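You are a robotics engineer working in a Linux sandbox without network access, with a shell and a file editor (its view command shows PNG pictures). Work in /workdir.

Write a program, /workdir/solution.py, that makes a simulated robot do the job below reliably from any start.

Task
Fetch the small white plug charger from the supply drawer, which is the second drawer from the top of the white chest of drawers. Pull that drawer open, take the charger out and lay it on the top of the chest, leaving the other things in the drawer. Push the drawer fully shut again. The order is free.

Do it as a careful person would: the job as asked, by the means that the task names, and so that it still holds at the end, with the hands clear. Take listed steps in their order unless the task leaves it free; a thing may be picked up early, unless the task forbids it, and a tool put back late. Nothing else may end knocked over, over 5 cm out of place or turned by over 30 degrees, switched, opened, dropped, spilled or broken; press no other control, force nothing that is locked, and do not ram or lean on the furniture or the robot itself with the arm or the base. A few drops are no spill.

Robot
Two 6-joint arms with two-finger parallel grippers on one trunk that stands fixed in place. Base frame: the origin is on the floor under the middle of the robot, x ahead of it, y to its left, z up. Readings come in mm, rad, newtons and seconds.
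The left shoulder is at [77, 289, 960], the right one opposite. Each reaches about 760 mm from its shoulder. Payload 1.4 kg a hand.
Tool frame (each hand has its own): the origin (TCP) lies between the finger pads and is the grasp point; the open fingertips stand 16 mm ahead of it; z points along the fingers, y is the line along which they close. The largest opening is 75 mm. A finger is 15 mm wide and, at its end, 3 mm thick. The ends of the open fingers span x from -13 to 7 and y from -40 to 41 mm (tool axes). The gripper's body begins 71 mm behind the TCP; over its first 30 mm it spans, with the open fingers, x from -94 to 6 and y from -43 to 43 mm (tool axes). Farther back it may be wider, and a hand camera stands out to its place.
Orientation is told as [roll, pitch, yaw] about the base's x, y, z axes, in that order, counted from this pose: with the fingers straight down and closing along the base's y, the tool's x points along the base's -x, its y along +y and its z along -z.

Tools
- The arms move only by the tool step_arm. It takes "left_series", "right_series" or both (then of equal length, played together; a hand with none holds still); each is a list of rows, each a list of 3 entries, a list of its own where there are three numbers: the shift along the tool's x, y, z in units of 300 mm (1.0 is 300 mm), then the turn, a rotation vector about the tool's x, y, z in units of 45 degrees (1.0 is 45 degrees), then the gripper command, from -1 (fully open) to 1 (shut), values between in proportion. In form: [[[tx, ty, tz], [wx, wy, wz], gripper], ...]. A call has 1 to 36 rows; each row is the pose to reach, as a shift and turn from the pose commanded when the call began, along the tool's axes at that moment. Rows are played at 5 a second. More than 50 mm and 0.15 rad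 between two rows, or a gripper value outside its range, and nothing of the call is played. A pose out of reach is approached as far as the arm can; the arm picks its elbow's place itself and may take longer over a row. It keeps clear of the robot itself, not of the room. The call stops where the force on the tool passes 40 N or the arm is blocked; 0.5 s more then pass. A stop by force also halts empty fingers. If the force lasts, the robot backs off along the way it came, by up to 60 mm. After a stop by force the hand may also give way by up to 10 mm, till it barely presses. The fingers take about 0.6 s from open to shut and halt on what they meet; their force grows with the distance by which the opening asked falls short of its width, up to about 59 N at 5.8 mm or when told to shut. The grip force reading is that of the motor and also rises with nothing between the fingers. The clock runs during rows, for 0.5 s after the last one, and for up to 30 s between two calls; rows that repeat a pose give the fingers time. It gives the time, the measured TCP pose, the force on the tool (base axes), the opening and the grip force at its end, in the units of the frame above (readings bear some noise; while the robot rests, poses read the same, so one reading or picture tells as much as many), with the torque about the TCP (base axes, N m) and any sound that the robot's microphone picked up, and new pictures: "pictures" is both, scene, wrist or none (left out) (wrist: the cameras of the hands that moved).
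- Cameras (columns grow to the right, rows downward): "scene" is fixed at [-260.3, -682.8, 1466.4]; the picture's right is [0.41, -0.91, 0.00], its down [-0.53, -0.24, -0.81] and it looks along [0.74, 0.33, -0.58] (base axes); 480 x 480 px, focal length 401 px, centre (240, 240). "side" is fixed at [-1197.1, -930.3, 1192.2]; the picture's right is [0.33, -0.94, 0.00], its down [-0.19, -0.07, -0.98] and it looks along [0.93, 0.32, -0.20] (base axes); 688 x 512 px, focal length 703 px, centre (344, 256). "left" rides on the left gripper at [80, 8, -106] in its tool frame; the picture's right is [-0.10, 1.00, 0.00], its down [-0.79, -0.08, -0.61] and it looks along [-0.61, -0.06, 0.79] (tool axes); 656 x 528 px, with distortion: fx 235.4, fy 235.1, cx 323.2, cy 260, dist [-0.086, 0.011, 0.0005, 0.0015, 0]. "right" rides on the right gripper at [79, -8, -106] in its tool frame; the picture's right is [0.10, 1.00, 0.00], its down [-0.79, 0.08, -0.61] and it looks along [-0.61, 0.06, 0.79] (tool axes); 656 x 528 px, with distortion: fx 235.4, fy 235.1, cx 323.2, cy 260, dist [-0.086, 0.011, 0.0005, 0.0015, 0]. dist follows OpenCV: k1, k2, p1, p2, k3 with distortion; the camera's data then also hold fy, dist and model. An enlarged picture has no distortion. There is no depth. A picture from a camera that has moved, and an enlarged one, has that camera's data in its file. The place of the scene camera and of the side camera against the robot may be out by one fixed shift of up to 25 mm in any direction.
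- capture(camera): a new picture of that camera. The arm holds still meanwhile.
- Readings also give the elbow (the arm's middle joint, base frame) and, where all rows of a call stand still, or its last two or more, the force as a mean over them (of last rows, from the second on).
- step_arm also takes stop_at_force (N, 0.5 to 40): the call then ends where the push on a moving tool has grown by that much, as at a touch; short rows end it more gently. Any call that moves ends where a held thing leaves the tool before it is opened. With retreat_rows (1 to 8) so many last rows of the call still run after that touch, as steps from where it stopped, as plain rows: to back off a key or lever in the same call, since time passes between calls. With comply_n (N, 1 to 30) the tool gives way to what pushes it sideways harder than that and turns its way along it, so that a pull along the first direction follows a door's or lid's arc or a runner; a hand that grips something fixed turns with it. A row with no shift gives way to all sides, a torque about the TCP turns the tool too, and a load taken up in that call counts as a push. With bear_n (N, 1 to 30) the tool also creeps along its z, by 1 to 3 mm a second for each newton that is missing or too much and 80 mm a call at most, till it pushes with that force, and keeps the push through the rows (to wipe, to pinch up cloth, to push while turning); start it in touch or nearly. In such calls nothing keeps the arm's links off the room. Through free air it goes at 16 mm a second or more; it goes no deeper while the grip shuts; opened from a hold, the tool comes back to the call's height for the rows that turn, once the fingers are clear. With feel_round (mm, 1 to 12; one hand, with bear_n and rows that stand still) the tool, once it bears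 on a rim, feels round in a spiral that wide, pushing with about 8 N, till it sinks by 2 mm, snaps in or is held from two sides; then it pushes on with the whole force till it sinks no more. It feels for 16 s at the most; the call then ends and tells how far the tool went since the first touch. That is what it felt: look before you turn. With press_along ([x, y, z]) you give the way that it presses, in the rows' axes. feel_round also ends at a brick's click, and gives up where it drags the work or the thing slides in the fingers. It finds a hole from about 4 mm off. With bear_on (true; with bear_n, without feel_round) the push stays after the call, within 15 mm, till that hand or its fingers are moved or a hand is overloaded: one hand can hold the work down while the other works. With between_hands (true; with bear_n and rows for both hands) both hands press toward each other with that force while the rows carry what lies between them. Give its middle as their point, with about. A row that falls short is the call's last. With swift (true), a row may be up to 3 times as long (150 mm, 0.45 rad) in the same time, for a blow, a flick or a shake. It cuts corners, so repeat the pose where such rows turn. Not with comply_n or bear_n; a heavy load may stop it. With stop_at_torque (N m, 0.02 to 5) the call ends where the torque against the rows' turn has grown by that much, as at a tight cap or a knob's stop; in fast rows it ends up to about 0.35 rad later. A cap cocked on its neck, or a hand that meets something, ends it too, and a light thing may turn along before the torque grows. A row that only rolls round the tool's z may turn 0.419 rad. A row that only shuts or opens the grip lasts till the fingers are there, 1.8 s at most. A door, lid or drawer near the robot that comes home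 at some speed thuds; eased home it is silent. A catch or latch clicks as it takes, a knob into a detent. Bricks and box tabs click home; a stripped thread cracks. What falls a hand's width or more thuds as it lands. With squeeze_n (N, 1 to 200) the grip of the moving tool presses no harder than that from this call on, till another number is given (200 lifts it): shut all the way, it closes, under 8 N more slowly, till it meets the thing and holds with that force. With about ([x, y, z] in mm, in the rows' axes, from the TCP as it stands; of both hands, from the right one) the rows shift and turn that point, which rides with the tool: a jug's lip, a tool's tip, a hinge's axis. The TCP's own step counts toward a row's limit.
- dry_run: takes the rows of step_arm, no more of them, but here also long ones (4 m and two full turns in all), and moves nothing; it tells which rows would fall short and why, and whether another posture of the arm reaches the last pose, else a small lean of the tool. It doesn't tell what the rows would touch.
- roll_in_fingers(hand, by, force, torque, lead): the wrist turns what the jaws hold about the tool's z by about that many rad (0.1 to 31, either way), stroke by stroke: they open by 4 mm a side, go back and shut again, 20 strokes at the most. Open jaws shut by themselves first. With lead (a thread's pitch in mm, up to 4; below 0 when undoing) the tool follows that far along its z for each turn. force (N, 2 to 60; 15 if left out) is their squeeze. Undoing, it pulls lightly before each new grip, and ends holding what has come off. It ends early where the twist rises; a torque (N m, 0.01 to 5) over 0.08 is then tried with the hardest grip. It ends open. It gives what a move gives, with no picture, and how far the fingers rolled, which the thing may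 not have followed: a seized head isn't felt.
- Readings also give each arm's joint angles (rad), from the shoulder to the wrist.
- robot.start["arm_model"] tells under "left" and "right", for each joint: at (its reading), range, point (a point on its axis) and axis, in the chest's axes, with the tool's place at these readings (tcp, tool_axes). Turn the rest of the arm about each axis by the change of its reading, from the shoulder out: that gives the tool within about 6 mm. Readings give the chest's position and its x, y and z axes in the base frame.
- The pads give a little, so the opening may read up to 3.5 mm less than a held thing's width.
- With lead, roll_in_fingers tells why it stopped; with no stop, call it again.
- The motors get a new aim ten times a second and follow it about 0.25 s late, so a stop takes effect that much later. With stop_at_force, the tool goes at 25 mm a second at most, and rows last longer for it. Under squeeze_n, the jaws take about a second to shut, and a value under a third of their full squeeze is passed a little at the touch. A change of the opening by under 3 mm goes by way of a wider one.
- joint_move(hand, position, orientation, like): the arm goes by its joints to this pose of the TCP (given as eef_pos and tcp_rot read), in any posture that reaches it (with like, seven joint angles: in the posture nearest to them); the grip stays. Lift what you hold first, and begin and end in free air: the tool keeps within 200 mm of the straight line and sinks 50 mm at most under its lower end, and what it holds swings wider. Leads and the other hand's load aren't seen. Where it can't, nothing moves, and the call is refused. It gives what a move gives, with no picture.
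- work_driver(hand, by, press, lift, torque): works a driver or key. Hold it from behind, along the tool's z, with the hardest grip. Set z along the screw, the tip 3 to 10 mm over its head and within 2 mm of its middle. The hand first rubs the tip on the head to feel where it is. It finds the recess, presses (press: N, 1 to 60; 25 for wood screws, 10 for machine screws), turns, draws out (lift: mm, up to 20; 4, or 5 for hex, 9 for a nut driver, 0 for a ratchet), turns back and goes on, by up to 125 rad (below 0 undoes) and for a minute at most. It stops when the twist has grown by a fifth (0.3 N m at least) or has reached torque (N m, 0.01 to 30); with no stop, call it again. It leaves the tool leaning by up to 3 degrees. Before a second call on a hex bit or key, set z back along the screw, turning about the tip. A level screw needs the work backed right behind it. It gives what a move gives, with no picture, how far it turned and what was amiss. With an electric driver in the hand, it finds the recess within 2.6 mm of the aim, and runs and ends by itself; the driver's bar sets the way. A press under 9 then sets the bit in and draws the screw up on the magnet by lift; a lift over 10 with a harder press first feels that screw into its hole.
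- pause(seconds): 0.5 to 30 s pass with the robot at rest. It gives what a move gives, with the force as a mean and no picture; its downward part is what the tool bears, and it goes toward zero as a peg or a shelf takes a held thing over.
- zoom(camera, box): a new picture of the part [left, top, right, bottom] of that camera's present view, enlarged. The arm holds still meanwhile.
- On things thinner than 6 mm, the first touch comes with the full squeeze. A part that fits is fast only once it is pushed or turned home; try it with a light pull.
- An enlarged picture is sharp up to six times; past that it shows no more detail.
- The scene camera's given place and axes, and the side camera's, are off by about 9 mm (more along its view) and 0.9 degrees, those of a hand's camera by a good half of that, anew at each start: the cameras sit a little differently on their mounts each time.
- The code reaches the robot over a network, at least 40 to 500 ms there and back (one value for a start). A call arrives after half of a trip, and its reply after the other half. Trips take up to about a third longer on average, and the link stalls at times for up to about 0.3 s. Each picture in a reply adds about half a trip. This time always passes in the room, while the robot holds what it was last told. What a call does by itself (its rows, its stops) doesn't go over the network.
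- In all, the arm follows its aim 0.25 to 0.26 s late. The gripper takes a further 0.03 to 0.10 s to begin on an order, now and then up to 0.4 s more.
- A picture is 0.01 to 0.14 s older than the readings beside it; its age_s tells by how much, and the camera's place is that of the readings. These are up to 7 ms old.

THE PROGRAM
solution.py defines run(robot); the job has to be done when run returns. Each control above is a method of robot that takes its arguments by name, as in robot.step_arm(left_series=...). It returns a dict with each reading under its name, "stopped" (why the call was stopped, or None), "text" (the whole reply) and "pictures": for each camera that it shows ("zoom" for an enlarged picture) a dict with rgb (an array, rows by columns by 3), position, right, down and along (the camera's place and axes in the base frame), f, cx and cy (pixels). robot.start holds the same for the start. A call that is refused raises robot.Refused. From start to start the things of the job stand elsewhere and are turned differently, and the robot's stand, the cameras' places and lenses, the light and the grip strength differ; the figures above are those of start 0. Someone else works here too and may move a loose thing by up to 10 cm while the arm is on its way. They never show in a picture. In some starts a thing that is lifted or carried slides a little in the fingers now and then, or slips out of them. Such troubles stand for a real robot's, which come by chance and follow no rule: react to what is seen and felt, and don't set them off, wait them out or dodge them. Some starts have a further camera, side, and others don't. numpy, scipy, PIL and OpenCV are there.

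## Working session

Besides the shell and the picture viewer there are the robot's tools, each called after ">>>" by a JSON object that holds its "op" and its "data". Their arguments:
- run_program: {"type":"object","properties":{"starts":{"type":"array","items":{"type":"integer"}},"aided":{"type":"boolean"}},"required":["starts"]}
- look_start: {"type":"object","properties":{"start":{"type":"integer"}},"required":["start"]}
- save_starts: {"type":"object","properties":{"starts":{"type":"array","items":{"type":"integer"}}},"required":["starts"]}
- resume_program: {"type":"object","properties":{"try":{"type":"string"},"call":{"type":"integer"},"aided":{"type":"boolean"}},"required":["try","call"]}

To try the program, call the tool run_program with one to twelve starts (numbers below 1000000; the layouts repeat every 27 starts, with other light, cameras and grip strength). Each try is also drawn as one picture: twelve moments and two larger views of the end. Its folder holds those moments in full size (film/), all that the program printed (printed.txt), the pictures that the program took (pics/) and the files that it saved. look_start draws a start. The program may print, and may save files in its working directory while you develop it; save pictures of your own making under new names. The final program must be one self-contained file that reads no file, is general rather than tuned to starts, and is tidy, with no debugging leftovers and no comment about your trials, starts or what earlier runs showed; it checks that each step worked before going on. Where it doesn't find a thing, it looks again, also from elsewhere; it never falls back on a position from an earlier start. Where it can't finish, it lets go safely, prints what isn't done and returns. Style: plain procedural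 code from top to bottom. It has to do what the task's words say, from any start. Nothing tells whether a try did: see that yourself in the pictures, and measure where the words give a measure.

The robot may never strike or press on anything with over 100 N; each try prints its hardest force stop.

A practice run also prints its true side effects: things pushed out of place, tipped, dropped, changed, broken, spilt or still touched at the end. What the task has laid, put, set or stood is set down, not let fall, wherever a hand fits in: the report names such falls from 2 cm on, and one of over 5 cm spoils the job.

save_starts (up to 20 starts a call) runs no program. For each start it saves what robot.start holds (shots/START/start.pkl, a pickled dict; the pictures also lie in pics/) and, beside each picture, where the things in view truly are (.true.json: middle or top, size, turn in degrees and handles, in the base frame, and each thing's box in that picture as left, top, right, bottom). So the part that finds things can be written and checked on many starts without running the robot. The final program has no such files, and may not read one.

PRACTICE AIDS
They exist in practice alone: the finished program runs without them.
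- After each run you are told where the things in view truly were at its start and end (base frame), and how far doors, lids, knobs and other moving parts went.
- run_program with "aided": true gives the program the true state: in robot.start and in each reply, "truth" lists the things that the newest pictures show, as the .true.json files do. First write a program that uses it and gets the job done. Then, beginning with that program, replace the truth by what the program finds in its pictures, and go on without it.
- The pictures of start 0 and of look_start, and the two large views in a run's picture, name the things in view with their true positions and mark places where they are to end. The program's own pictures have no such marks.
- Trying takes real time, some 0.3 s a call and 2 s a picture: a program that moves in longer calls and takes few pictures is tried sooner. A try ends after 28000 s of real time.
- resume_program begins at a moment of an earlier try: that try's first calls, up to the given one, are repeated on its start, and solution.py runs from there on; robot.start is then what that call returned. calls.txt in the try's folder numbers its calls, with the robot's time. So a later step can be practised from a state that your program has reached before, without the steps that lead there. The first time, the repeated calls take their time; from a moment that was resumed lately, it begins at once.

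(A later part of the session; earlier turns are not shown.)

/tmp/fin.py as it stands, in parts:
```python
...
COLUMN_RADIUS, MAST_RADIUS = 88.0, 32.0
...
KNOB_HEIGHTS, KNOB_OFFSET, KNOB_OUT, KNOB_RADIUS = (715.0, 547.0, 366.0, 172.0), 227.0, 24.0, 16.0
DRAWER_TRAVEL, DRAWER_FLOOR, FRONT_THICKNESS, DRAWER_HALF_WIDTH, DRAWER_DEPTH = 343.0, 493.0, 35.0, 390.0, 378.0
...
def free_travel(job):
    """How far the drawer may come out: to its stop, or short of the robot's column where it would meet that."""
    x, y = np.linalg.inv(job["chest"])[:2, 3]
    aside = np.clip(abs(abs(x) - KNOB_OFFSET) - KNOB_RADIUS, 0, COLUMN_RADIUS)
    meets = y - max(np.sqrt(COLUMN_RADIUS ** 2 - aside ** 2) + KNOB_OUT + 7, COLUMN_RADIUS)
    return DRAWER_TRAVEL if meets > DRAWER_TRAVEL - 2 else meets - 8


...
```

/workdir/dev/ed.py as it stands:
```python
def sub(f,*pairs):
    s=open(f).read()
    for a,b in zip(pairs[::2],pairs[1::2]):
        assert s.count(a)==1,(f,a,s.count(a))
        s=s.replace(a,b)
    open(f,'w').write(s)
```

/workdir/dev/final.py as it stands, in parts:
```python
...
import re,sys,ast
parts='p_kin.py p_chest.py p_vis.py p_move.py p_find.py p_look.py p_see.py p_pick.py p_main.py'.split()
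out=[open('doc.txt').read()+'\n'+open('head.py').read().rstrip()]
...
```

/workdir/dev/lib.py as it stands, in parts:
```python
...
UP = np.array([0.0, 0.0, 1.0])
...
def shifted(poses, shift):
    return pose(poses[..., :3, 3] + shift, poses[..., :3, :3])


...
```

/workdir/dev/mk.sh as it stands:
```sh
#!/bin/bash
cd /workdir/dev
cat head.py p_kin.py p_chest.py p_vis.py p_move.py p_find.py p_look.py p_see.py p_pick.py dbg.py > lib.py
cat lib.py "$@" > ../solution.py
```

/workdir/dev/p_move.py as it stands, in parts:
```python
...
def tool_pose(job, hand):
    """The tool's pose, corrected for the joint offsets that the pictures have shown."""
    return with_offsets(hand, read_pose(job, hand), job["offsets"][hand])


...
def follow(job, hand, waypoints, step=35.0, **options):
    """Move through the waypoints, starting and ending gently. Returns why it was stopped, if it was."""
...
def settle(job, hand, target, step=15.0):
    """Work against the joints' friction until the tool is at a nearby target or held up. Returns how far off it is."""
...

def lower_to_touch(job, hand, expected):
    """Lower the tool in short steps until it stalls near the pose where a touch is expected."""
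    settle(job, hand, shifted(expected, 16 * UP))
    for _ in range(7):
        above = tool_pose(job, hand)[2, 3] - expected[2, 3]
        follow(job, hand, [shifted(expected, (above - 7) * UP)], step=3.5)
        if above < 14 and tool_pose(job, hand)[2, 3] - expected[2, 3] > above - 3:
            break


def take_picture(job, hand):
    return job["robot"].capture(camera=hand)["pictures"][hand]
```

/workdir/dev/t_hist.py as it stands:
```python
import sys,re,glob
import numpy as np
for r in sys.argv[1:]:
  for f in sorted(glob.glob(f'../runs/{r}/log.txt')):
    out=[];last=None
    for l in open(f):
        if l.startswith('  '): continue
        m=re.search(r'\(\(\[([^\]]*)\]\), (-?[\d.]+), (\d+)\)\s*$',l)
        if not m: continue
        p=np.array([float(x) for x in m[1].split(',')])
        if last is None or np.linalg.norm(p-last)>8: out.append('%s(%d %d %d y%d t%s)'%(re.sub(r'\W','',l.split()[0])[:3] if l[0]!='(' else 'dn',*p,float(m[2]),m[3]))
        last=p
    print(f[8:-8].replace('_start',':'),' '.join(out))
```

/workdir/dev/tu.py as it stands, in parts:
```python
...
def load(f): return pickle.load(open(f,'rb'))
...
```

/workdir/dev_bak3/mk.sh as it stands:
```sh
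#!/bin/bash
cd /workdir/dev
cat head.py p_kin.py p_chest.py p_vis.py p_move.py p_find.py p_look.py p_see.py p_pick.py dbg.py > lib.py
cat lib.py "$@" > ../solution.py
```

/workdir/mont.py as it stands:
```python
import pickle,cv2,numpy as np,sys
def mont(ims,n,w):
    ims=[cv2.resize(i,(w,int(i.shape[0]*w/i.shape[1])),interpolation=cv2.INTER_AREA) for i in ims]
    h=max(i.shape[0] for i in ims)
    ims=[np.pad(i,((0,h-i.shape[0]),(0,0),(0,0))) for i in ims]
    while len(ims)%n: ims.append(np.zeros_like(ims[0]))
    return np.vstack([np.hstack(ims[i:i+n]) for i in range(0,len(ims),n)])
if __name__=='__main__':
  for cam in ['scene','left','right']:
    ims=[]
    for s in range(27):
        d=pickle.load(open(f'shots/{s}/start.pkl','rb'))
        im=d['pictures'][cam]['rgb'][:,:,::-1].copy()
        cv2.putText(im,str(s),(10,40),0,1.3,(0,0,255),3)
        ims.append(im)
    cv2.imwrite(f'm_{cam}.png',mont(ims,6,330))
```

>>> {"op": "run_program", "data": {"starts": [91,118,81,82,83,84,85,86,87,88,89,90], "aided": true}}

```text
start 91: the program ran to its end; ended at 170 s after 67 calls; force stops 0; side effects: none; picture: runs/026_start91/film.png
truly, at the start (base frame, mm): second white chest drawer middle [561.0, -279.0, 527.0], slid to 0.0 (shut 0.0, open 343.0); white chest top top [609.0, -326.0, 820.0], turned -135.0 degrees; tea towel middle [362.0, -432.0, 823.0], its own corners [[501.0, -402.0, 821.0], [497.0, -396.0, 823.0], [491.0, -403.0, 824.0], [492.0, -407.0, 825.0]], 27% lying open; measuring jug middle [587.0, -290.0, 892.0], turned -115.0 degrees; top white chest drawer middle [562.0, -279.0, 696.0], slid to 0.0 (shut 0.0, open 343.0)
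truly, at the end (base frame, mm): second white chest drawer middle [561.0, -279.0, 527.0], slid to -0.0 (shut 0.0, open 343.0); plug charger middle [619.0, -100.0, 832.0], turned 7.0 degrees; white chest top top [609.0, -326.0, 820.0], turned -135.0 degrees; tea towel middle [362.0, -432.0, 823.0], its own corners [[501.0, -402.0, 821.0], [497.0, -396.0, 823.0], [491.0, -403.0, 824.0], [492.0, -407.0, 825.0]], 27% lying open; measuring jug middle [587.0, -290.0, 892.0], turned -115.0 degrees; mug middle [445.0, -629.0, 867.0], turned 175.0 degrees
truly, parts that move: second white chest drawer slides from 0 (shut) to 343 (open) mm: 0 at the start, 0 to 310 on the way, -0 at the end; top white chest drawer slides from 0 (shut) to 343 (open) mm: 0 at the start, 0 to 0 on the way, 0 at the end; third white chest drawer slides from 0 (shut) to 343 (open) mm: 0 at the start, 0 to 0 on the way, 0 at the end

start 118: the program ran to its end; ended at 158 s after 64 calls; force stops 0; side effects: none; picture: runs/026_start118/film.png
truly, at the start (base frame, mm): second white chest drawer middle [561.0, -279.0, 527.0], slid to 0.0 (shut 0.0, open 343.0); white chest top top [609.0, -326.0, 820.0], turned -135.0 degrees; tea towel middle [362.0, -432.0, 823.0], its own corners [[501.0, -402.0, 821.0], [497.0, -396.0, 823.0], [491.0, -403.0, 824.0], [492.0, -407.0, 825.0]], 27% lying open; mug middle [445.0, -629.0, 867.0], turned 175.0 degrees; measuring jug middle [587.0, -290.0, 892.0], turned -115.0 degrees
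truly, at the end (base frame, mm): second white chest drawer middle [561.0, -279.0, 527.0], slid to 0.1 (shut 0.0, open 343.0); plug charger middle [625.0, -107.0, 832.0], turned -11.0 degrees; white chest top top [609.0, -326.0, 820.0], turned -135.0 degrees; tea towel middle [362.0, -432.0, 823.0], its own corners [[501.0, -402.0, 821.0], [497.0, -396.0, 823.0], [491.0, -403.0, 824.0], [492.0, -407.0, 825.0]], 27% lying open; measuring jug middle [587.0, -290.0, 892.0], turned -115.0 degrees
truly, parts that move: second white chest drawer slides from 0 (shut) to 343 (open) mm: 0 at the start, 0 to 304.7 on the way, 0.1 at the end; top white chest drawer slides from 0 (shut) to 343 (open) mm: 0 at the start, 0 to 0 on the way, 0 at the end; third white chest drawer slides from 0 (shut) to 343 (open) mm: 0 at the start, 0 to 0 on the way, 0 at the end

start 81: the program ran to its end; ended at 165 s after 67 calls; force stops 0; side effects: none; picture: runs/026_start81/film.png
truly, at the start (base frame, mm): second white chest drawer middle [526.0, -314.0, 527.0], slid to 0.0 (shut 0.0, open 343.0); white chest top top [573.0, -361.0, 820.0], turned -135.0 degrees; measuring jug middle [551.0, -325.0, 892.0], turned -115.0 degrees; tea towel middle [327.0, -467.0, 823.0], its own corners [[465.0, -437.0, 821.0], [461.0, -431.0, 823.0], [456.0, -438.0, 824.0], [457.0, -442.0, 825.0]], 27% lying open; top white chest drawer middle [527.0, -315.0, 696.0], slid to 0.0 (shut 0.0, open 343.0)
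truly, at the end (base frame, mm): second white chest drawer middle [526.0, -314.0, 527.0], slid to -0.0 (shut 0.0, open 343.0); plug charger middle [554.0, -148.0, 832.0], turned -172.0 degrees; white chest top top [573.0, -361.0, 820.0], turned -135.0 degrees; tea towel middle [327.0, -467.0, 823.0], its own corners [[465.0, -437.0, 821.0], [461.0, -431.0, 823.0], [456.0, -438.0, 824.0], [457.0, -442.0, 825.0]], 27% lying open; measuring jug middle [551.0, -325.0, 892.0], turned -115.0 degrees; mug middle [410.0, -665.0, 867.0], turned 175.0 degrees; top white chest drawer middle [527.0, -315.0, 696.0], slid to 0.0 (shut 0.0, open 343.0)
truly, parts that move: second white chest drawer slides from 0 (shut) to 343 (open) mm: 0 at the start, 0 to 343 on the way, -0 at the end; top white chest drawer slides from 0 (shut) to 343 (open) mm: 0 at the start, 0 to 0 on the way, 0 at the end; third white chest drawer slides from 0 (shut) to 343 (open) mm: 0 at the start, 0 to 0 on the way, 0 at the end

start 82: the program ran to its end; ended at 236 s after 95 calls; force stops 0; side effects: none; picture: runs/026_start82/film.png
truly, at the start (base frame, mm): second white chest drawer middle [526.0, -385.0, 527.0], slid to 0.0 (shut 0.0, open 343.0); white chest top top [573.0, -432.0, 820.0], turned -135.0 degrees; measuring jug middle [551.0, -396.0, 892.0], turned -115.0 degrees; tea towel middle [327.0, -538.0, 823.0], its own corners [[465.0, -508.0, 821.0], [461.0, -502.0, 823.0], [456.0, -509.0, 824.0], [457.0, -513.0, 825.0]], 27% lying open; top white chest drawer middle [527.0, -385.0, 696.0], slid to 0.0 (shut 0.0, open 343.0)
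truly, at the end (base frame, mm): second white chest drawer middle [526.0, -385.0, 527.0], slid to -0.0 (shut 0.0, open 343.0); plug charger middle [606.0, -188.0, 832.0], turned 24.0 degrees; white chest top top [573.0, -432.0, 820.0], turned -135.0 degrees; tea towel middle [327.0, -538.0, 823.0], its own corners [[465.0, -508.0, 821.0], [461.0, -502.0, 823.0], [456.0, -509.0, 824.0], [457.0, -513.0, 825.0]], 27% lying open; measuring jug middle [551.0, -396.0, 892.0], turned -115.0 degrees; mug middle [410.0, -735.0, 867.0], turned 175.0 degrees
truly, parts that move: second white chest drawer slides from 0 (shut) to 343 (open) mm: 0 at the start, 0 to 343 on the way, -0 at the end; top white chest drawer slides from 0 (shut) to 343 (open) mm: 0 at the start, 0 to 0 on the way, 0 at the end; third white chest drawer slides from 0 (shut) to 343 (open) mm: 0 at the start, 0 to 0 on the way, 0 at the end; bottom white chest drawer slides from 0 (shut) to 343 (open) mm: 0 at the start, 0 to 0 on the way, 0 at the end

start 83: the program ran to its end; ended at 241 s after 92 calls; force stops 0; side effects: none; picture: runs/026_start83/film.png
truly, at the start (base frame, mm): second white chest drawer middle [561.0, -349.0, 527.0], slid to 0.0 (shut 0.0, open 343.0); white chest top top [609.0, -397.0, 820.0], turned -135.0 degrees; tea towel middle [362.0, -503.0, 823.0], its own corners [[501.0, -472.0, 821.0], [497.0, -467.0, 823.0], [491.0, -474.0, 824.0], [492.0, -477.0, 825.0]], 27% lying open; measuring jug middle [587.0, -361.0, 892.0], turned -115.0 degrees; top white chest drawer middle [562.0, -350.0, 696.0], slid to 0.0 (shut 0.0, open 343.0)
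truly, at the end (base frame, mm): second white chest drawer middle [561.0, -349.0, 527.0], slid to -0.0 (shut 0.0, open 343.0); plug charger middle [609.0, -181.0, 832.0], turned 170.0 degrees; white chest top top [609.0, -397.0, 820.0], turned -135.0 degrees; tea towel middle [362.0, -503.0, 823.0], its own corners [[501.0, -472.0, 821.0], [497.0, -467.0, 823.0], [491.0, -474.0, 824.0], [492.0, -477.0, 825.0]], 27% lying open; measuring jug middle [587.0, -361.0, 892.0], turned -115.0 degrees; mug middle [445.0, -700.0, 867.0], turned 175.0 degrees
truly, parts that move: second white chest drawer slides from 0 (shut) to 343 (open) mm: 0 at the start, 0 to 343 on the way, -0 at the end; top white chest drawer slides from 0 (shut) to 343 (open) mm: 0 at the start, 0 to 0 on the way, 0 at the end; third white chest drawer slides from 0 (shut) to 343 (open) mm: 0 at the start, 0 to 0 on the way, 0 at the end; bottom white chest drawer slides from 0 (shut) to 343 (open) mm: 0 at the start, 0 to 0 on the way, 0 at the end

start 84: the program ran to its end; ended at 167 s after 71 calls; force stops 0; side effects: none; picture: runs/026_start84/film.png
truly, at the start (base frame, mm): second white chest drawer middle [526.0, -314.0, 527.0], slid to 0.0 (shut 0.0, open 343.0); white chest top top [573.0, -361.0, 820.0], turned -135.0 degrees; measuring jug middle [551.0, -325.0, 892.0], turned -115.0 degrees; tea towel middle [327.0, -467.0, 823.0], its own corners [[465.0, -437.0, 821.0], [461.0, -431.0, 823.0], [456.0, -438.0, 824.0], [457.0, -442.0, 825.0]], 27% lying open; top white chest drawer middle [527.0, -315.0, 696.0], slid to 0.0 (shut 0.0, open 343.0)
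truly, at the end (base frame, mm): second white chest drawer middle [526.0, -314.0, 527.0], slid to -0.0 (shut 0.0, open 343.0); plug charger middle [539.0, -168.0, 832.0], turned -173.0 degrees; white chest top top [573.0, -361.0, 820.0], turned -135.0 degrees; tea towel middle [327.0, -467.0, 823.0], its own corners [[465.0, -437.0, 821.0], [461.0, -431.0, 823.0], [456.0, -438.0, 824.0], [457.0, -442.0, 825.0]], 27% lying open; measuring jug middle [551.0, -325.0, 892.0], turned -115.0 degrees; mug middle [410.0, -665.0, 867.0], turned 175.0 degrees; top white chest drawer middle [527.0, -315.0, 696.0], slid to 0.0 (shut 0.0, open 343.0)
truly, parts that move: second white chest drawer slides from 0 (shut) to 343 (open) mm: 0 at the start, 0 to 343 on the way, -0 at the end; top white chest drawer slides from 0 (shut) to 343 (open) mm: 0 at the start, 0 to 0 on the way, 0 at the end; third white chest drawer slides from 0 (shut) to 343 (open) mm: 0 at the start, 0 to 0 on the way, 0 at the end

start 85: the program ran to its end; ended at 250 s after 95 calls; force stops 0; side effects: none; picture: runs/026_start85/film.png
truly, at the start (base frame, mm): second white chest drawer middle [561.0, -349.0, 527.0], slid to 0.0 (shut 0.0, open 343.0); white chest top top [609.0, -397.0, 820.0], turned -135.0 degrees; measuring jug middle [587.0, -361.0, 892.0], turned -115.0 degrees; tea towel middle [362.0, -503.0, 823.0], its own corners [[501.0, -472.0, 821.0], [497.0, -467.0, 823.0], [491.0, -474.0, 824.0], [492.0, -477.0, 825.0]], 27% lying open; top white chest drawer middle [562.0, -350.0, 696.0], slid to 0.0 (shut 0.0, open 343.0)
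truly, at the end (base frame, mm): second white chest drawer middle [561.0, -349.0, 527.0], slid to -0.0 (shut 0.0, open 343.0); plug charger middle [620.0, -182.0, 832.0], turned -10.0 degrees; white chest top top [609.0, -397.0, 820.0], turned -135.0 degrees; tea towel middle [362.0, -503.0, 823.0], its own corners [[501.0, -472.0, 821.0], [497.0, -467.0, 823.0], [491.0, -474.0, 824.0], [492.0, -477.0, 825.0]], 27% lying open; measuring jug middle [587.0, -361.0, 892.0], turned -115.0 degrees; mug middle [445.0, -700.0, 867.0], turned 175.0 degrees
truly, parts that move: second white chest drawer slides from 0 (shut) to 343 (open) mm: 0 at the start, 0 to 343 on the way, -0 at the end; top white chest drawer slides from 0 (shut) to 343 (open) mm: 0 at the start, 0 to 0 on the way, 0 at the end; third white chest drawer slides from 0 (shut) to 343 (open) mm: 0 at the start, 0 to 0 on the way, 0 at the end; bottom white chest drawer slides from 0 (shut) to 343 (open) mm: 0 at the start, 0 to 0 on the way, 0 at the end

start 86: the program ran to its end; ended at 196 s after 69 calls; force stops 0; side effects: none; picture: runs/026_start86/film.png
truly, at the start (base frame, mm): second white chest drawer middle [526.0, -314.0, 527.0], slid to 0.0 (shut 0.0, open 343.0); white chest top top [573.0, -361.0, 820.0], turned -135.0 degrees; measuring jug middle [551.0, -325.0, 892.0], turned -115.0 degrees; tea towel middle [327.0, -467.0, 823.0], its own corners [[465.0, -437.0, 821.0], [461.0, -431.0, 823.0], [456.0, -438.0, 824.0], [457.0, -442.0, 825.0]], 27% lying open; top white chest drawer middle [527.0, -315.0, 696.0], slid to 0.0 (shut 0.0, open 343.0)
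truly, at the end (base frame, mm): second white chest drawer middle [526.0, -314.0, 527.0], slid to -0.0 (shut 0.0, open 343.0); plug charger middle [584.0, -138.0, 832.0], turned 1.0 degrees; white chest top top [573.0, -361.0, 820.0], turned -135.0 degrees; tea towel middle [327.0, -467.0, 823.0], its own corners [[465.0, -437.0, 821.0], [461.0, -431.0, 823.0], [456.0, -438.0, 824.0], [457.0, -442.0, 825.0]], 27% lying open; measuring jug middle [551.0, -325.0, 892.0], turned -115.0 degrees; mug middle [410.0, -665.0, 867.0], turned 175.0 degrees; top white chest drawer middle [527.0, -315.0, 696.0], slid to 0.0 (shut 0.0, open 343.0)
truly, parts that move: second white chest drawer slides from 0 (shut) to 343 (open) mm: 0 at the start, 0 to 343 on the way, -0 at the end; top white chest drawer slides from 0 (shut) to 343 (open) mm: 0 at the start, 0 to 0 on the way, 0 at the end; third white chest drawer slides from 0 (shut) to 343 (open) mm: 0 at the start, 0 to 0 on the way, 0 at the end

start 87: the program ran to its end; ended at 227 s after 85 calls; force stops 0; side effects: none; picture: runs/026_start87/film.png
truly, at the start (base frame, mm): second white chest drawer middle [526.0, -314.0, 527.0], slid to 0.0 (shut 0.0, open 343.0); white chest top top [573.0, -361.0, 820.0], turned -135.0 degrees; measuring jug middle [551.0, -325.0, 892.0], turned -115.0 degrees; tea towel middle [327.0, -467.0, 823.0], its own corners [[465.0, -437.0, 821.0], [461.0, -431.0, 823.0], [456.0, -438.0, 824.0], [457.0, -442.0, 825.0]], 27% lying open; top white chest drawer middle [527.0, -315.0, 696.0], slid to 0.0 (shut 0.0, open 343.0)
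truly, at the end (base frame, mm): second white chest drawer middle [526.0, -314.0, 527.0], slid to -0.0 (shut 0.0, open 343.0); plug charger middle [570.0, -189.0, 832.0], turned 134.0 degrees; white chest top top [573.0, -361.0, 820.0], turned -135.0 degrees; tea towel middle [327.0, -467.0, 823.0], its own corners [[465.0, -437.0, 821.0], [461.0, -431.0, 823.0], [456.0, -438.0, 824.0], [457.0, -442.0, 825.0]], 27% lying open; measuring jug middle [551.0, -325.0, 892.0], turned -115.0 degrees
truly, parts that move: second white chest drawer slides from 0 (shut) to 343 (open) mm: 0 at the start, 0 to 343 on the way, -0 at the end; top white chest drawer slides from 0 (shut) to 343 (open) mm: 0 at the start, 0 to 0 on the way, 0 at the end; third white chest drawer slides from 0 (shut) to 343 (open) mm: 0 at the start, 0 to 0 on the way, 0 at the end; bottom white chest drawer slides from 0 (shut) to 343 (open) mm: 0 at the start, 0 to 0 on the way, 0 at the end

start 88: the program ran to its end; ended at 173 s after 68 calls; force stops 0; side effects: none; picture: runs/026_start88/film.png
truly, at the start (base frame, mm): second white chest drawer middle [526.0, -314.0, 527.0], slid to 0.0 (shut 0.0, open 343.0); white chest top top [573.0, -361.0, 820.0], turned -135.0 degrees; measuring jug middle [551.0, -325.0, 892.0], turned -115.0 degrees; tea towel middle [327.0, -467.0, 823.0], its own corners [[465.0, -437.0, 821.0], [461.0, -431.0, 823.0], [456.0, -438.0, 824.0], [457.0, -442.0, 825.0]], 27% lying open; top white chest drawer middle [527.0, -315.0, 696.0], slid to 0.0 (shut 0.0, open 343.0)
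truly, at the end (base frame, mm): second white chest drawer middle [526.0, -314.0, 527.0], slid to -0.0 (shut 0.0, open 343.0); plug charger middle [558.0, -164.0, 832.0], turned 7.0 degrees; white chest top top [573.0, -361.0, 820.0], turned -135.0 degrees; tea towel middle [327.0, -467.0, 823.0], its own corners [[465.0, -437.0, 821.0], [461.0, -431.0, 823.0], [456.0, -438.0, 824.0], [457.0, -442.0, 825.0]], 27% lying open; measuring jug middle [551.0, -325.0, 892.0], turned -115.0 degrees; mug middle [410.0, -665.0, 867.0], turned 175.0 degrees; top white chest drawer middle [527.0, -315.0, 696.0], slid to 0.0 (shut 0.0, open 343.0)
truly, parts that move: second white chest drawer slides from 0 (shut) to 343 (open) mm: 0 at the start, 0 to 343 on the way, -0 at the end; top white chest drawer slides from 0 (shut) to 343 (open) mm: 0 at the start, 0 to 0 on the way, 0 at the end; third white chest drawer slides from 0 (shut) to 343 (open) mm: 0 at the start, 0 to 0 on the way, 0 at the end

start 89: the program ran to its end; ended at 216 s after 90 calls; force stops 0; side effects: none; picture: runs/026_start89/film.png
truly, at the start (base frame, mm): second white chest drawer middle [561.0, -349.0, 527.0], slid to 0.0 (shut 0.0, open 343.0); white chest top top [609.0, -397.0, 820.0], turned -135.0 degrees; tea towel middle [362.0, -503.0, 823.0], its own corners [[501.0, -472.0, 821.0], [497.0, -467.0, 823.0], [491.0, -474.0, 824.0], [492.0, -477.0, 825.0]], 27% lying open; measuring jug middle [587.0, -361.0, 892.0], turned -115.0 degrees; top white chest drawer middle [562.0, -350.0, 696.0], slid to 0.0 (shut 0.0, open 343.0); mug middle [445.0, -700.0, 867.0], turned 175.0 degrees
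truly, at the end (base frame, mm): second white chest drawer middle [561.0, -349.0, 527.0], slid to -0.0 (shut 0.0, open 343.0); plug charger middle [597.0, -179.0, 832.0], turned -173.0 degrees; white chest top top [609.0, -397.0, 820.0], turned -135.0 degrees; tea towel middle [362.0, -503.0, 823.0], its own corners [[501.0, -472.0, 821.0], [497.0, -467.0, 823.0], [491.0, -474.0, 824.0], [492.0, -477.0, 825.0]], 27% lying open; measuring jug middle [587.0, -361.0, 892.0], turned -115.0 degrees; mug middle [445.0, -700.0, 867.0], turned 175.0 degrees
truly, parts that move: second white chest drawer slides from 0 (shut) to 343 (open) mm: 0 at the start, 0 to 343 on the way, -0 at the end; top white chest drawer slides from 0 (shut) to 343 (open) mm: 0 at the start, 0 to 0 on the way, 0 at the end; third white chest drawer slides from 0 (shut) to 343 (open) mm: 0 at the start, 0 to 0 on the way, 0 at the end; bottom white chest drawer slides from 0 (shut) to 343 (open) mm: 0 at the start, 0 to 0 on the way, 0 at the end

start 90: the program ran to its end; ended at 166 s after 66 calls; force stops 0; side effects: none; picture: runs/026_start90/film.png
truly, at the start (base frame, mm): second white chest drawer middle [526.0, -314.0, 527.0], slid to 0.0 (shut 0.0, open 343.0); white chest top top [573.0, -361.0, 820.0], turned -135.0 degrees; measuring jug middle [551.0, -325.0, 892.0], turned -115.0 degrees; tea towel middle [327.0, -467.0, 823.0], its own corners [[465.0, -437.0, 821.0], [461.0, -431.0, 823.0], [456.0, -438.0, 824.0], [457.0, -442.0, 825.0]], 27% lying open; top white chest drawer middle [527.0, -315.0, 696.0], slid to 0.0 (shut 0.0, open 343.0)
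truly, at the end (base frame, mm): second white chest drawer middle [526.0, -314.0, 527.0], slid to -0.0 (shut 0.0, open 343.0); plug charger middle [562.0, -167.0, 832.0], turned 7.0 degrees; white chest top top [573.0, -361.0, 820.0], turned -135.0 degrees; tea towel middle [327.0, -467.0, 823.0], its own corners [[465.0, -437.0, 821.0], [461.0, -431.0, 823.0], [456.0, -438.0, 824.0], [457.0, -442.0, 825.0]], 27% lying open; measuring jug middle [551.0, -325.0, 892.0], turned -115.0 degrees; mug middle [410.0, -665.0, 867.0], turned 175.0 degrees; top white chest drawer middle [527.0, -315.0, 696.0], slid to 0.0 (shut 0.0, open 343.0)
truly, parts that move: second white chest drawer slides from 0 (shut) to 343 (open) mm: 0 at the start, 0 to 343 on the way, -0 at the end; top white chest drawer slides from 0 (shut) to 343 (open) mm: 0 at the start, 0 to 0 on the way, 0 at the end; third white chest drawer slides from 0 (shut) to 343 (open) mm: 0 at the start, 0 to 0 on the way, 0 at the end; bottom white chest drawer slides from 0 (shut) to 343 (open) mm: 0 at the start, 0 to 0 on the way, 0 at the end
```

```bash
cd /workdir/dev && grep -h "^plan {'merit.*side\|^opening\|^slide" ../runs/026_start91/log.txt ../runs/026_start118/log.txt | cut -c1-200; python3 t_hist.py '026*' | cut -c1-300; cat ../runs/026*/printed.txt; python3 - <<'E'
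from ed import sub
sub('p_find.py','''    meets = y - max(np.sqrt(COLUMN_RADIUS ** 2 - aside ** 2) + KNOB_OUT + 7, COLUMN_RADIUS)
    return DRAWER_TRAVEL if meets > DRAWER_TRAVEL - 2 else meets - 8
''','''    return min(y - np.sqrt(COLUMN_RADIUS ** 2 - aside ** 2) - KNOB_OUT - 7, y - COLUMN_RADIUS, DRAWER_TRAVEL)
''')
E
python3 final.py /tmp/fin.py; sed -n 1,30p /tmp/fin.py
```

```text
plan {'merit': (3204.920288275742), 'hand': 'left', 'side': 1, 'around': (0.0), 'leans': ((0.5934119456780721), (0.6981317007977318)), 'to': (317.96541519464995)}
opening 317.58 310.0
slide felt 1.38 1 1
plan {'merit': (3153.5657477154436), 'hand': 'left', 'side': 1, 'around': (0.0), 'leans': ((0.5934119456780721), (0.6981317007977318)), 'to': (312.8299611386201)}
opening 313.13 304.7
slide felt 3.27 1 1
026:118 cha(-11 161 505 y63 t0) dn(162 -64 845 y-56 t29) cha(160 -61 832 y-56 t0)
026:81 cha(31 161 505 y-106 t0) dn(149 -58 835 y143 t20)
026:82 cha(46 199 505 y39 t0) dn(187 -61 839 y-21 t15)
026:83 cha(-16 47 505 y86 t0) dn(158 -67 833 y125 t2)
026:84 cha(47 214 505 y-162 t0) dn(119 -58 832 y142 t1)
026:85 cha(139 85 505 y-82 t0) dn(155 -61 836 y-55 t7)
026:86 cha(22 169 505 y23 t0) dn(154 -57 842 y-39 t12) cha(158 -56 832 y-44 t0)
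026:87 cha(20 3 505 y65 t0) rak(37 80 505 y66 t0) dn(119 -67 852 y89 t25) cha(119 -98 832 y89 t0)
026:88 cha(-24 161 505 y-11 t0) dn(120 -56 832 y-38 t0)
026:89 cha(-20 122 505 y100 t0) dn(156 -57 835 y142 t20)
026:90 cha(62 42 505 y-14 t0) dn(124 -61 835 y-38 t11)
026:91 cha(-11 167 505 y63 t0) dn(160 -55 841 y-38 t18) cha(159 -54 832 y-38 t0)
unused [] lines 1504 long 0
"""Fetch the plug charger from the second drawer of the white chest, lay it on the top and shut the drawer.

The hand cameras find the chest by its seams and knobs, which also shows how far each arm's readings are off. One hand
draws the drawer out by a knob. The charger is found by its outline and prongs, drawn out of a tight corner if need
be, gripped, set down on a free part of the top and looked for there. Then the drawer is pushed in until it is home.
"""

import cv2
import numpy as np
from scipy import ndimage as ndi
from scipy.optimize import least_squares
from scipy.spatial.distance import cdist
from scipy.spatial.transform import Rotation as Rot


# ---------------------------------------------------------------- the robot (mm, rad)

HANDS = ("left", "right")
ARM_BASE = {"left": np.array([60.0, 300.0, 960.0]), "right": np.array([60.0, -300.0, 960.0])}
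SHOULDER_OUT, UPPER_ARM, FOREARM, FOREARM_BEND, WRIST_LINK = 20.0, 264.0, 252.2, 0.2402, 74.0
WRIST_TO_TCP = np.array([44.0, 0.0, 166.3])
JOINT_LOW = np.array([-2.3, -1.536, 0.30, -1.536, -1.536, -2.059])
JOINT_HIGH = np.array([2.3, 2.059, 3.054, 1.536, 1.536, 2.059])
FINGERS_DOWN = np.diag([-1.0, 1.0, -1.0])
OPENING = 75.0
BEAM = np.array([[-75.0, -440.0, 797.0], [166.0, 440.0, 872.0]])
COLUMN_RADIUS, MAST_RADIUS = 88.0, 32.0
UP = np.array([0.0, 0.0, 1.0])
NO_SLACK = (0, 0, 0, 0, 0, 0)
OFFSET_SPREAD = np.radians([0.7, 0.8, 1.3, 3.0, 2.5, 3.0])
```

```bash
cd /workdir/dev && sed -n '/^gripped/,/^plan/p' ../runs/026_start87/log.txt | cut -c1-190; ls ../runs/026_start87/*.pkl | tail -8; python3 - <<'E'
from tu import *
from PIL import Image
fs=[sorted(glob.glob('../runs/026_start87/*_%s.pkl'%t))[-1] for t in ('gripped','down')]
ims=[load(f)['picture']['rgb'][130:430,170:490] for f in fs]
Image.fromarray(np.hstack(ims)).resize((1280,600)).save('m.png')
E
```

```text
gripped 35.1 (([ 35.,  79., 505.]), 66.0, 0)
  l t151.9 n7 [ 45.5 128.6 566.5] err [ -9.3  10.1 -14.6] 2.3 F [2.0, -4.0, -4.3] gap 35.1  
  l t153.6 n4 [ 44.5 117.9 579.5] err [-2.3  2.  -1.6] 0.7 F [-1.4, 0.9, -2.9] gap 35.1  
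  l t154.6 n1 [ 44.2 111.9 583. ] err [ 1.9 -2.4  1.9] 0.6 F [3.3, -4.1, -5.0] gap 35.1  
  l t155.7 n1 [ 44.9 113.3 582.1] err [ 1.3 -0.9  1. ] 0.4 F [0.9, -2.6, -2.6] gap 35.1  
lay [120. -55.   0.  54.  41.] 30.0 26.08
  l t161.8 n21 [120.  -52.2 901.1] err [-2.   2.  13.1] 0.7 F [-1.3, 1.0, -0.4] gap 35.1  
  l t163.6 n5 [121.3 -58.1 873.3] err [ 3.2 -1.2  5.4] 0.8 F [-0.9, 0.4, 2.5] gap 35.1  
  l t164.7 n1 [119.3 -55.5 864.8] err [-0.1 -0.8 -3.2] 0.1 F [-8.7, 7.6, 0.5] gap 35.1  
  l t165.7 n1 [121.  -53.9 862.3] err [-0.1  1.5 -5.7] 0.5 F [3.4, -3.5, 0.0] gap 35.1  
  l t166.7 n1 [120.9 -52.1 862.3] err [-1.5  2.6 -5.6] 1.0 F [2.2, -2.1, -0.4] gap 35.1  
  l t168.6 n5 [120.  -59.1 868.4] err [ 3.  -2.9 13. ] 1.2 F [2.5, -2.1, 1.9] gap 35.1  
down at 16.42 True
(([119.3, -67.5, 852. ]), 89.0, 25)
  l t170.9 n4 [119.8 -58.7 867.2] err [-0.4  0.2 -1.2] 0.1 F [1.8, -2.6, 1.0] gap 56.8  
  l t173.2 n7 [118.7 -10.8 898.8] err [  0.   -1.8 -12.7] 1.0 F [8.1, -7.9, 0.0] gap 56.8  
  l t174.2 n1 [120.6  -9.5 912.6] err [0.4 0.4 1. ] 0.4 F [4.3, -4.6, -1.3] gap 56.8  
  l t183.1 n23 [ 300.6  567.6 1021. ] err [ 0.3  1.7 -4.4] 1.2 F [-0.2, -1.4, -2.7] gap 75.0  
  r t186.9 n15 [  64.6  -25.7 1012.1] err [-6.   2.4  0.1] 1.1 F [-6.4, -2.8, -3.8] gap 74.7  
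charger [ 113.  -100.5  835. ] 1.27 (([ 111.5, -103.7,  834.5]), 88, 12) (([119.3, -98.6, 832. ]), 89.0, 0)
plan {'merit': (24.7042036732051), 'hand': 'left', 'away': ([ 0, 35,  0]), 'to': (0.0)} [345.   17.9 600. ]
../runs/026_start87/20_look.pkl
../runs/026_start87/21_zoom.pkl
../runs/026_start87/22_look.pkl
../runs/026_start87/23_zoom.pkl
../runs/026_start87/24_gripped.pkl
../runs/026_start87/25_down.pkl
../runs/026_start87/26_look.pkl
../runs/026_start87/27_zoom.pkl
```

View /workdir/dev/m.png

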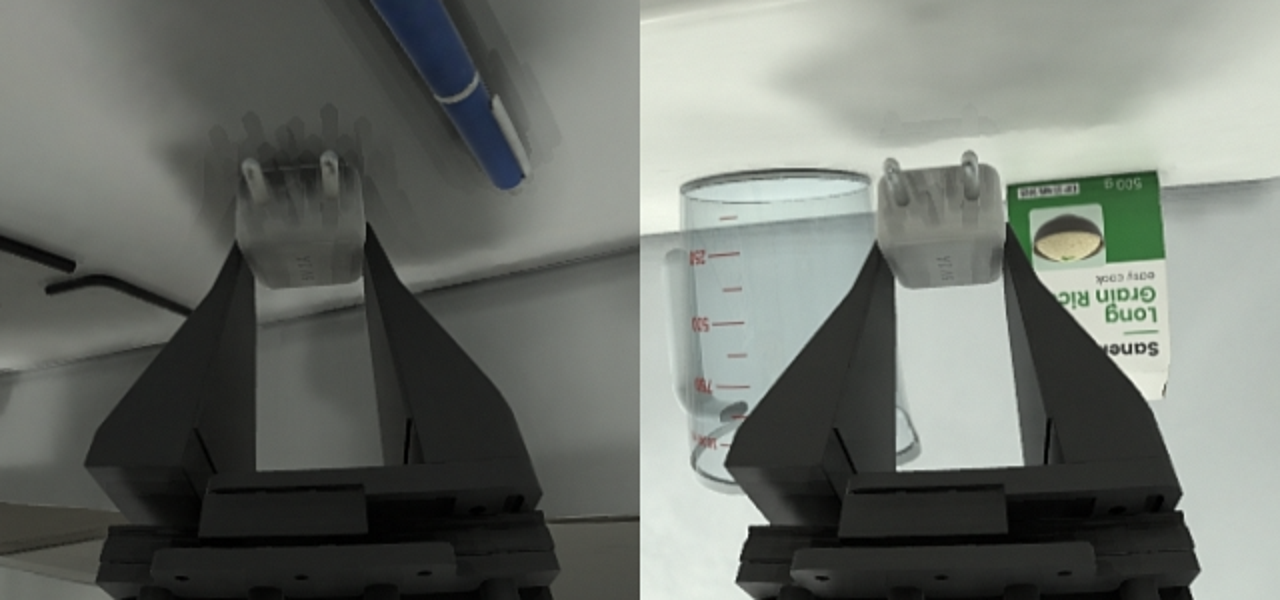

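```bash
cd /workdir/dev && python3 - <<'E'
from ed import sub
s=open('p_move.py').read()
a=s.index('def lower_to_touch'); b=s.index('def take_picture')
s=s[:a]+'''def lower_to_touch(job, hand, expected):
    """Lower the tool in short steps until it stalls; the higher over the expected touch, the more often it has to."""
    settle(job, hand, shifted(expected, 16 * UP))
    stalls = 0
    for _ in range(9):
        before = tool_pose(job, hand)[2, 3] - expected[2, 3]
        follow(job, hand, [shifted(expected, (before - 7) * UP)], step=3.5)
        above = tool_pose(job, hand)[2, 3] - expected[2, 3]
        stalls = stalls + 1 if above > before - 3 else 0
        if stalls > max(above, 0) / 4:
            break


'''+s[b:]
open('p_move.py','w').write(s)
E
./mk.sh p_main.py; for f in ../runs/02[2-6]*/log.txt; do grep -A1 "^down at" $f | tr -d '\n' | sed -E 's/[][(),]//g' | awk '{printf "%d:%d/%d ", $3,$7,$9}'; done; echo
```

```text
1:142/0 -1:142/0 0:124/0 -2:142/0 -1:142/0 2:159/0 0:142/0 2:142/0 1:125/0 1:-38/0 12:-3/0 0:124/0 0:159/0 -1:142/0 0:-90/0 0:142/0 3:141/0 0:142/0 11:-22/0 -1:835/19 10:125/0 1:142/0 0:125/0 3:142/0 0:-57/0 1:-56/0 -3:-90/0 0:125/0 3:-73/0 4:-39/0 13:-38/0 -1:142/0 0:142/0 1:142/0 9:141/0 0:108/0 0:-91/0 -1:-55/0 0:142/0 10:-56/0 13:143/0 7:-21/0 0:125/0 0:142/0 -1:-55/0 6:-39/0 16:89/0 0:-38/0 0:142/0 2:-38/0 1:-38/0 
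```

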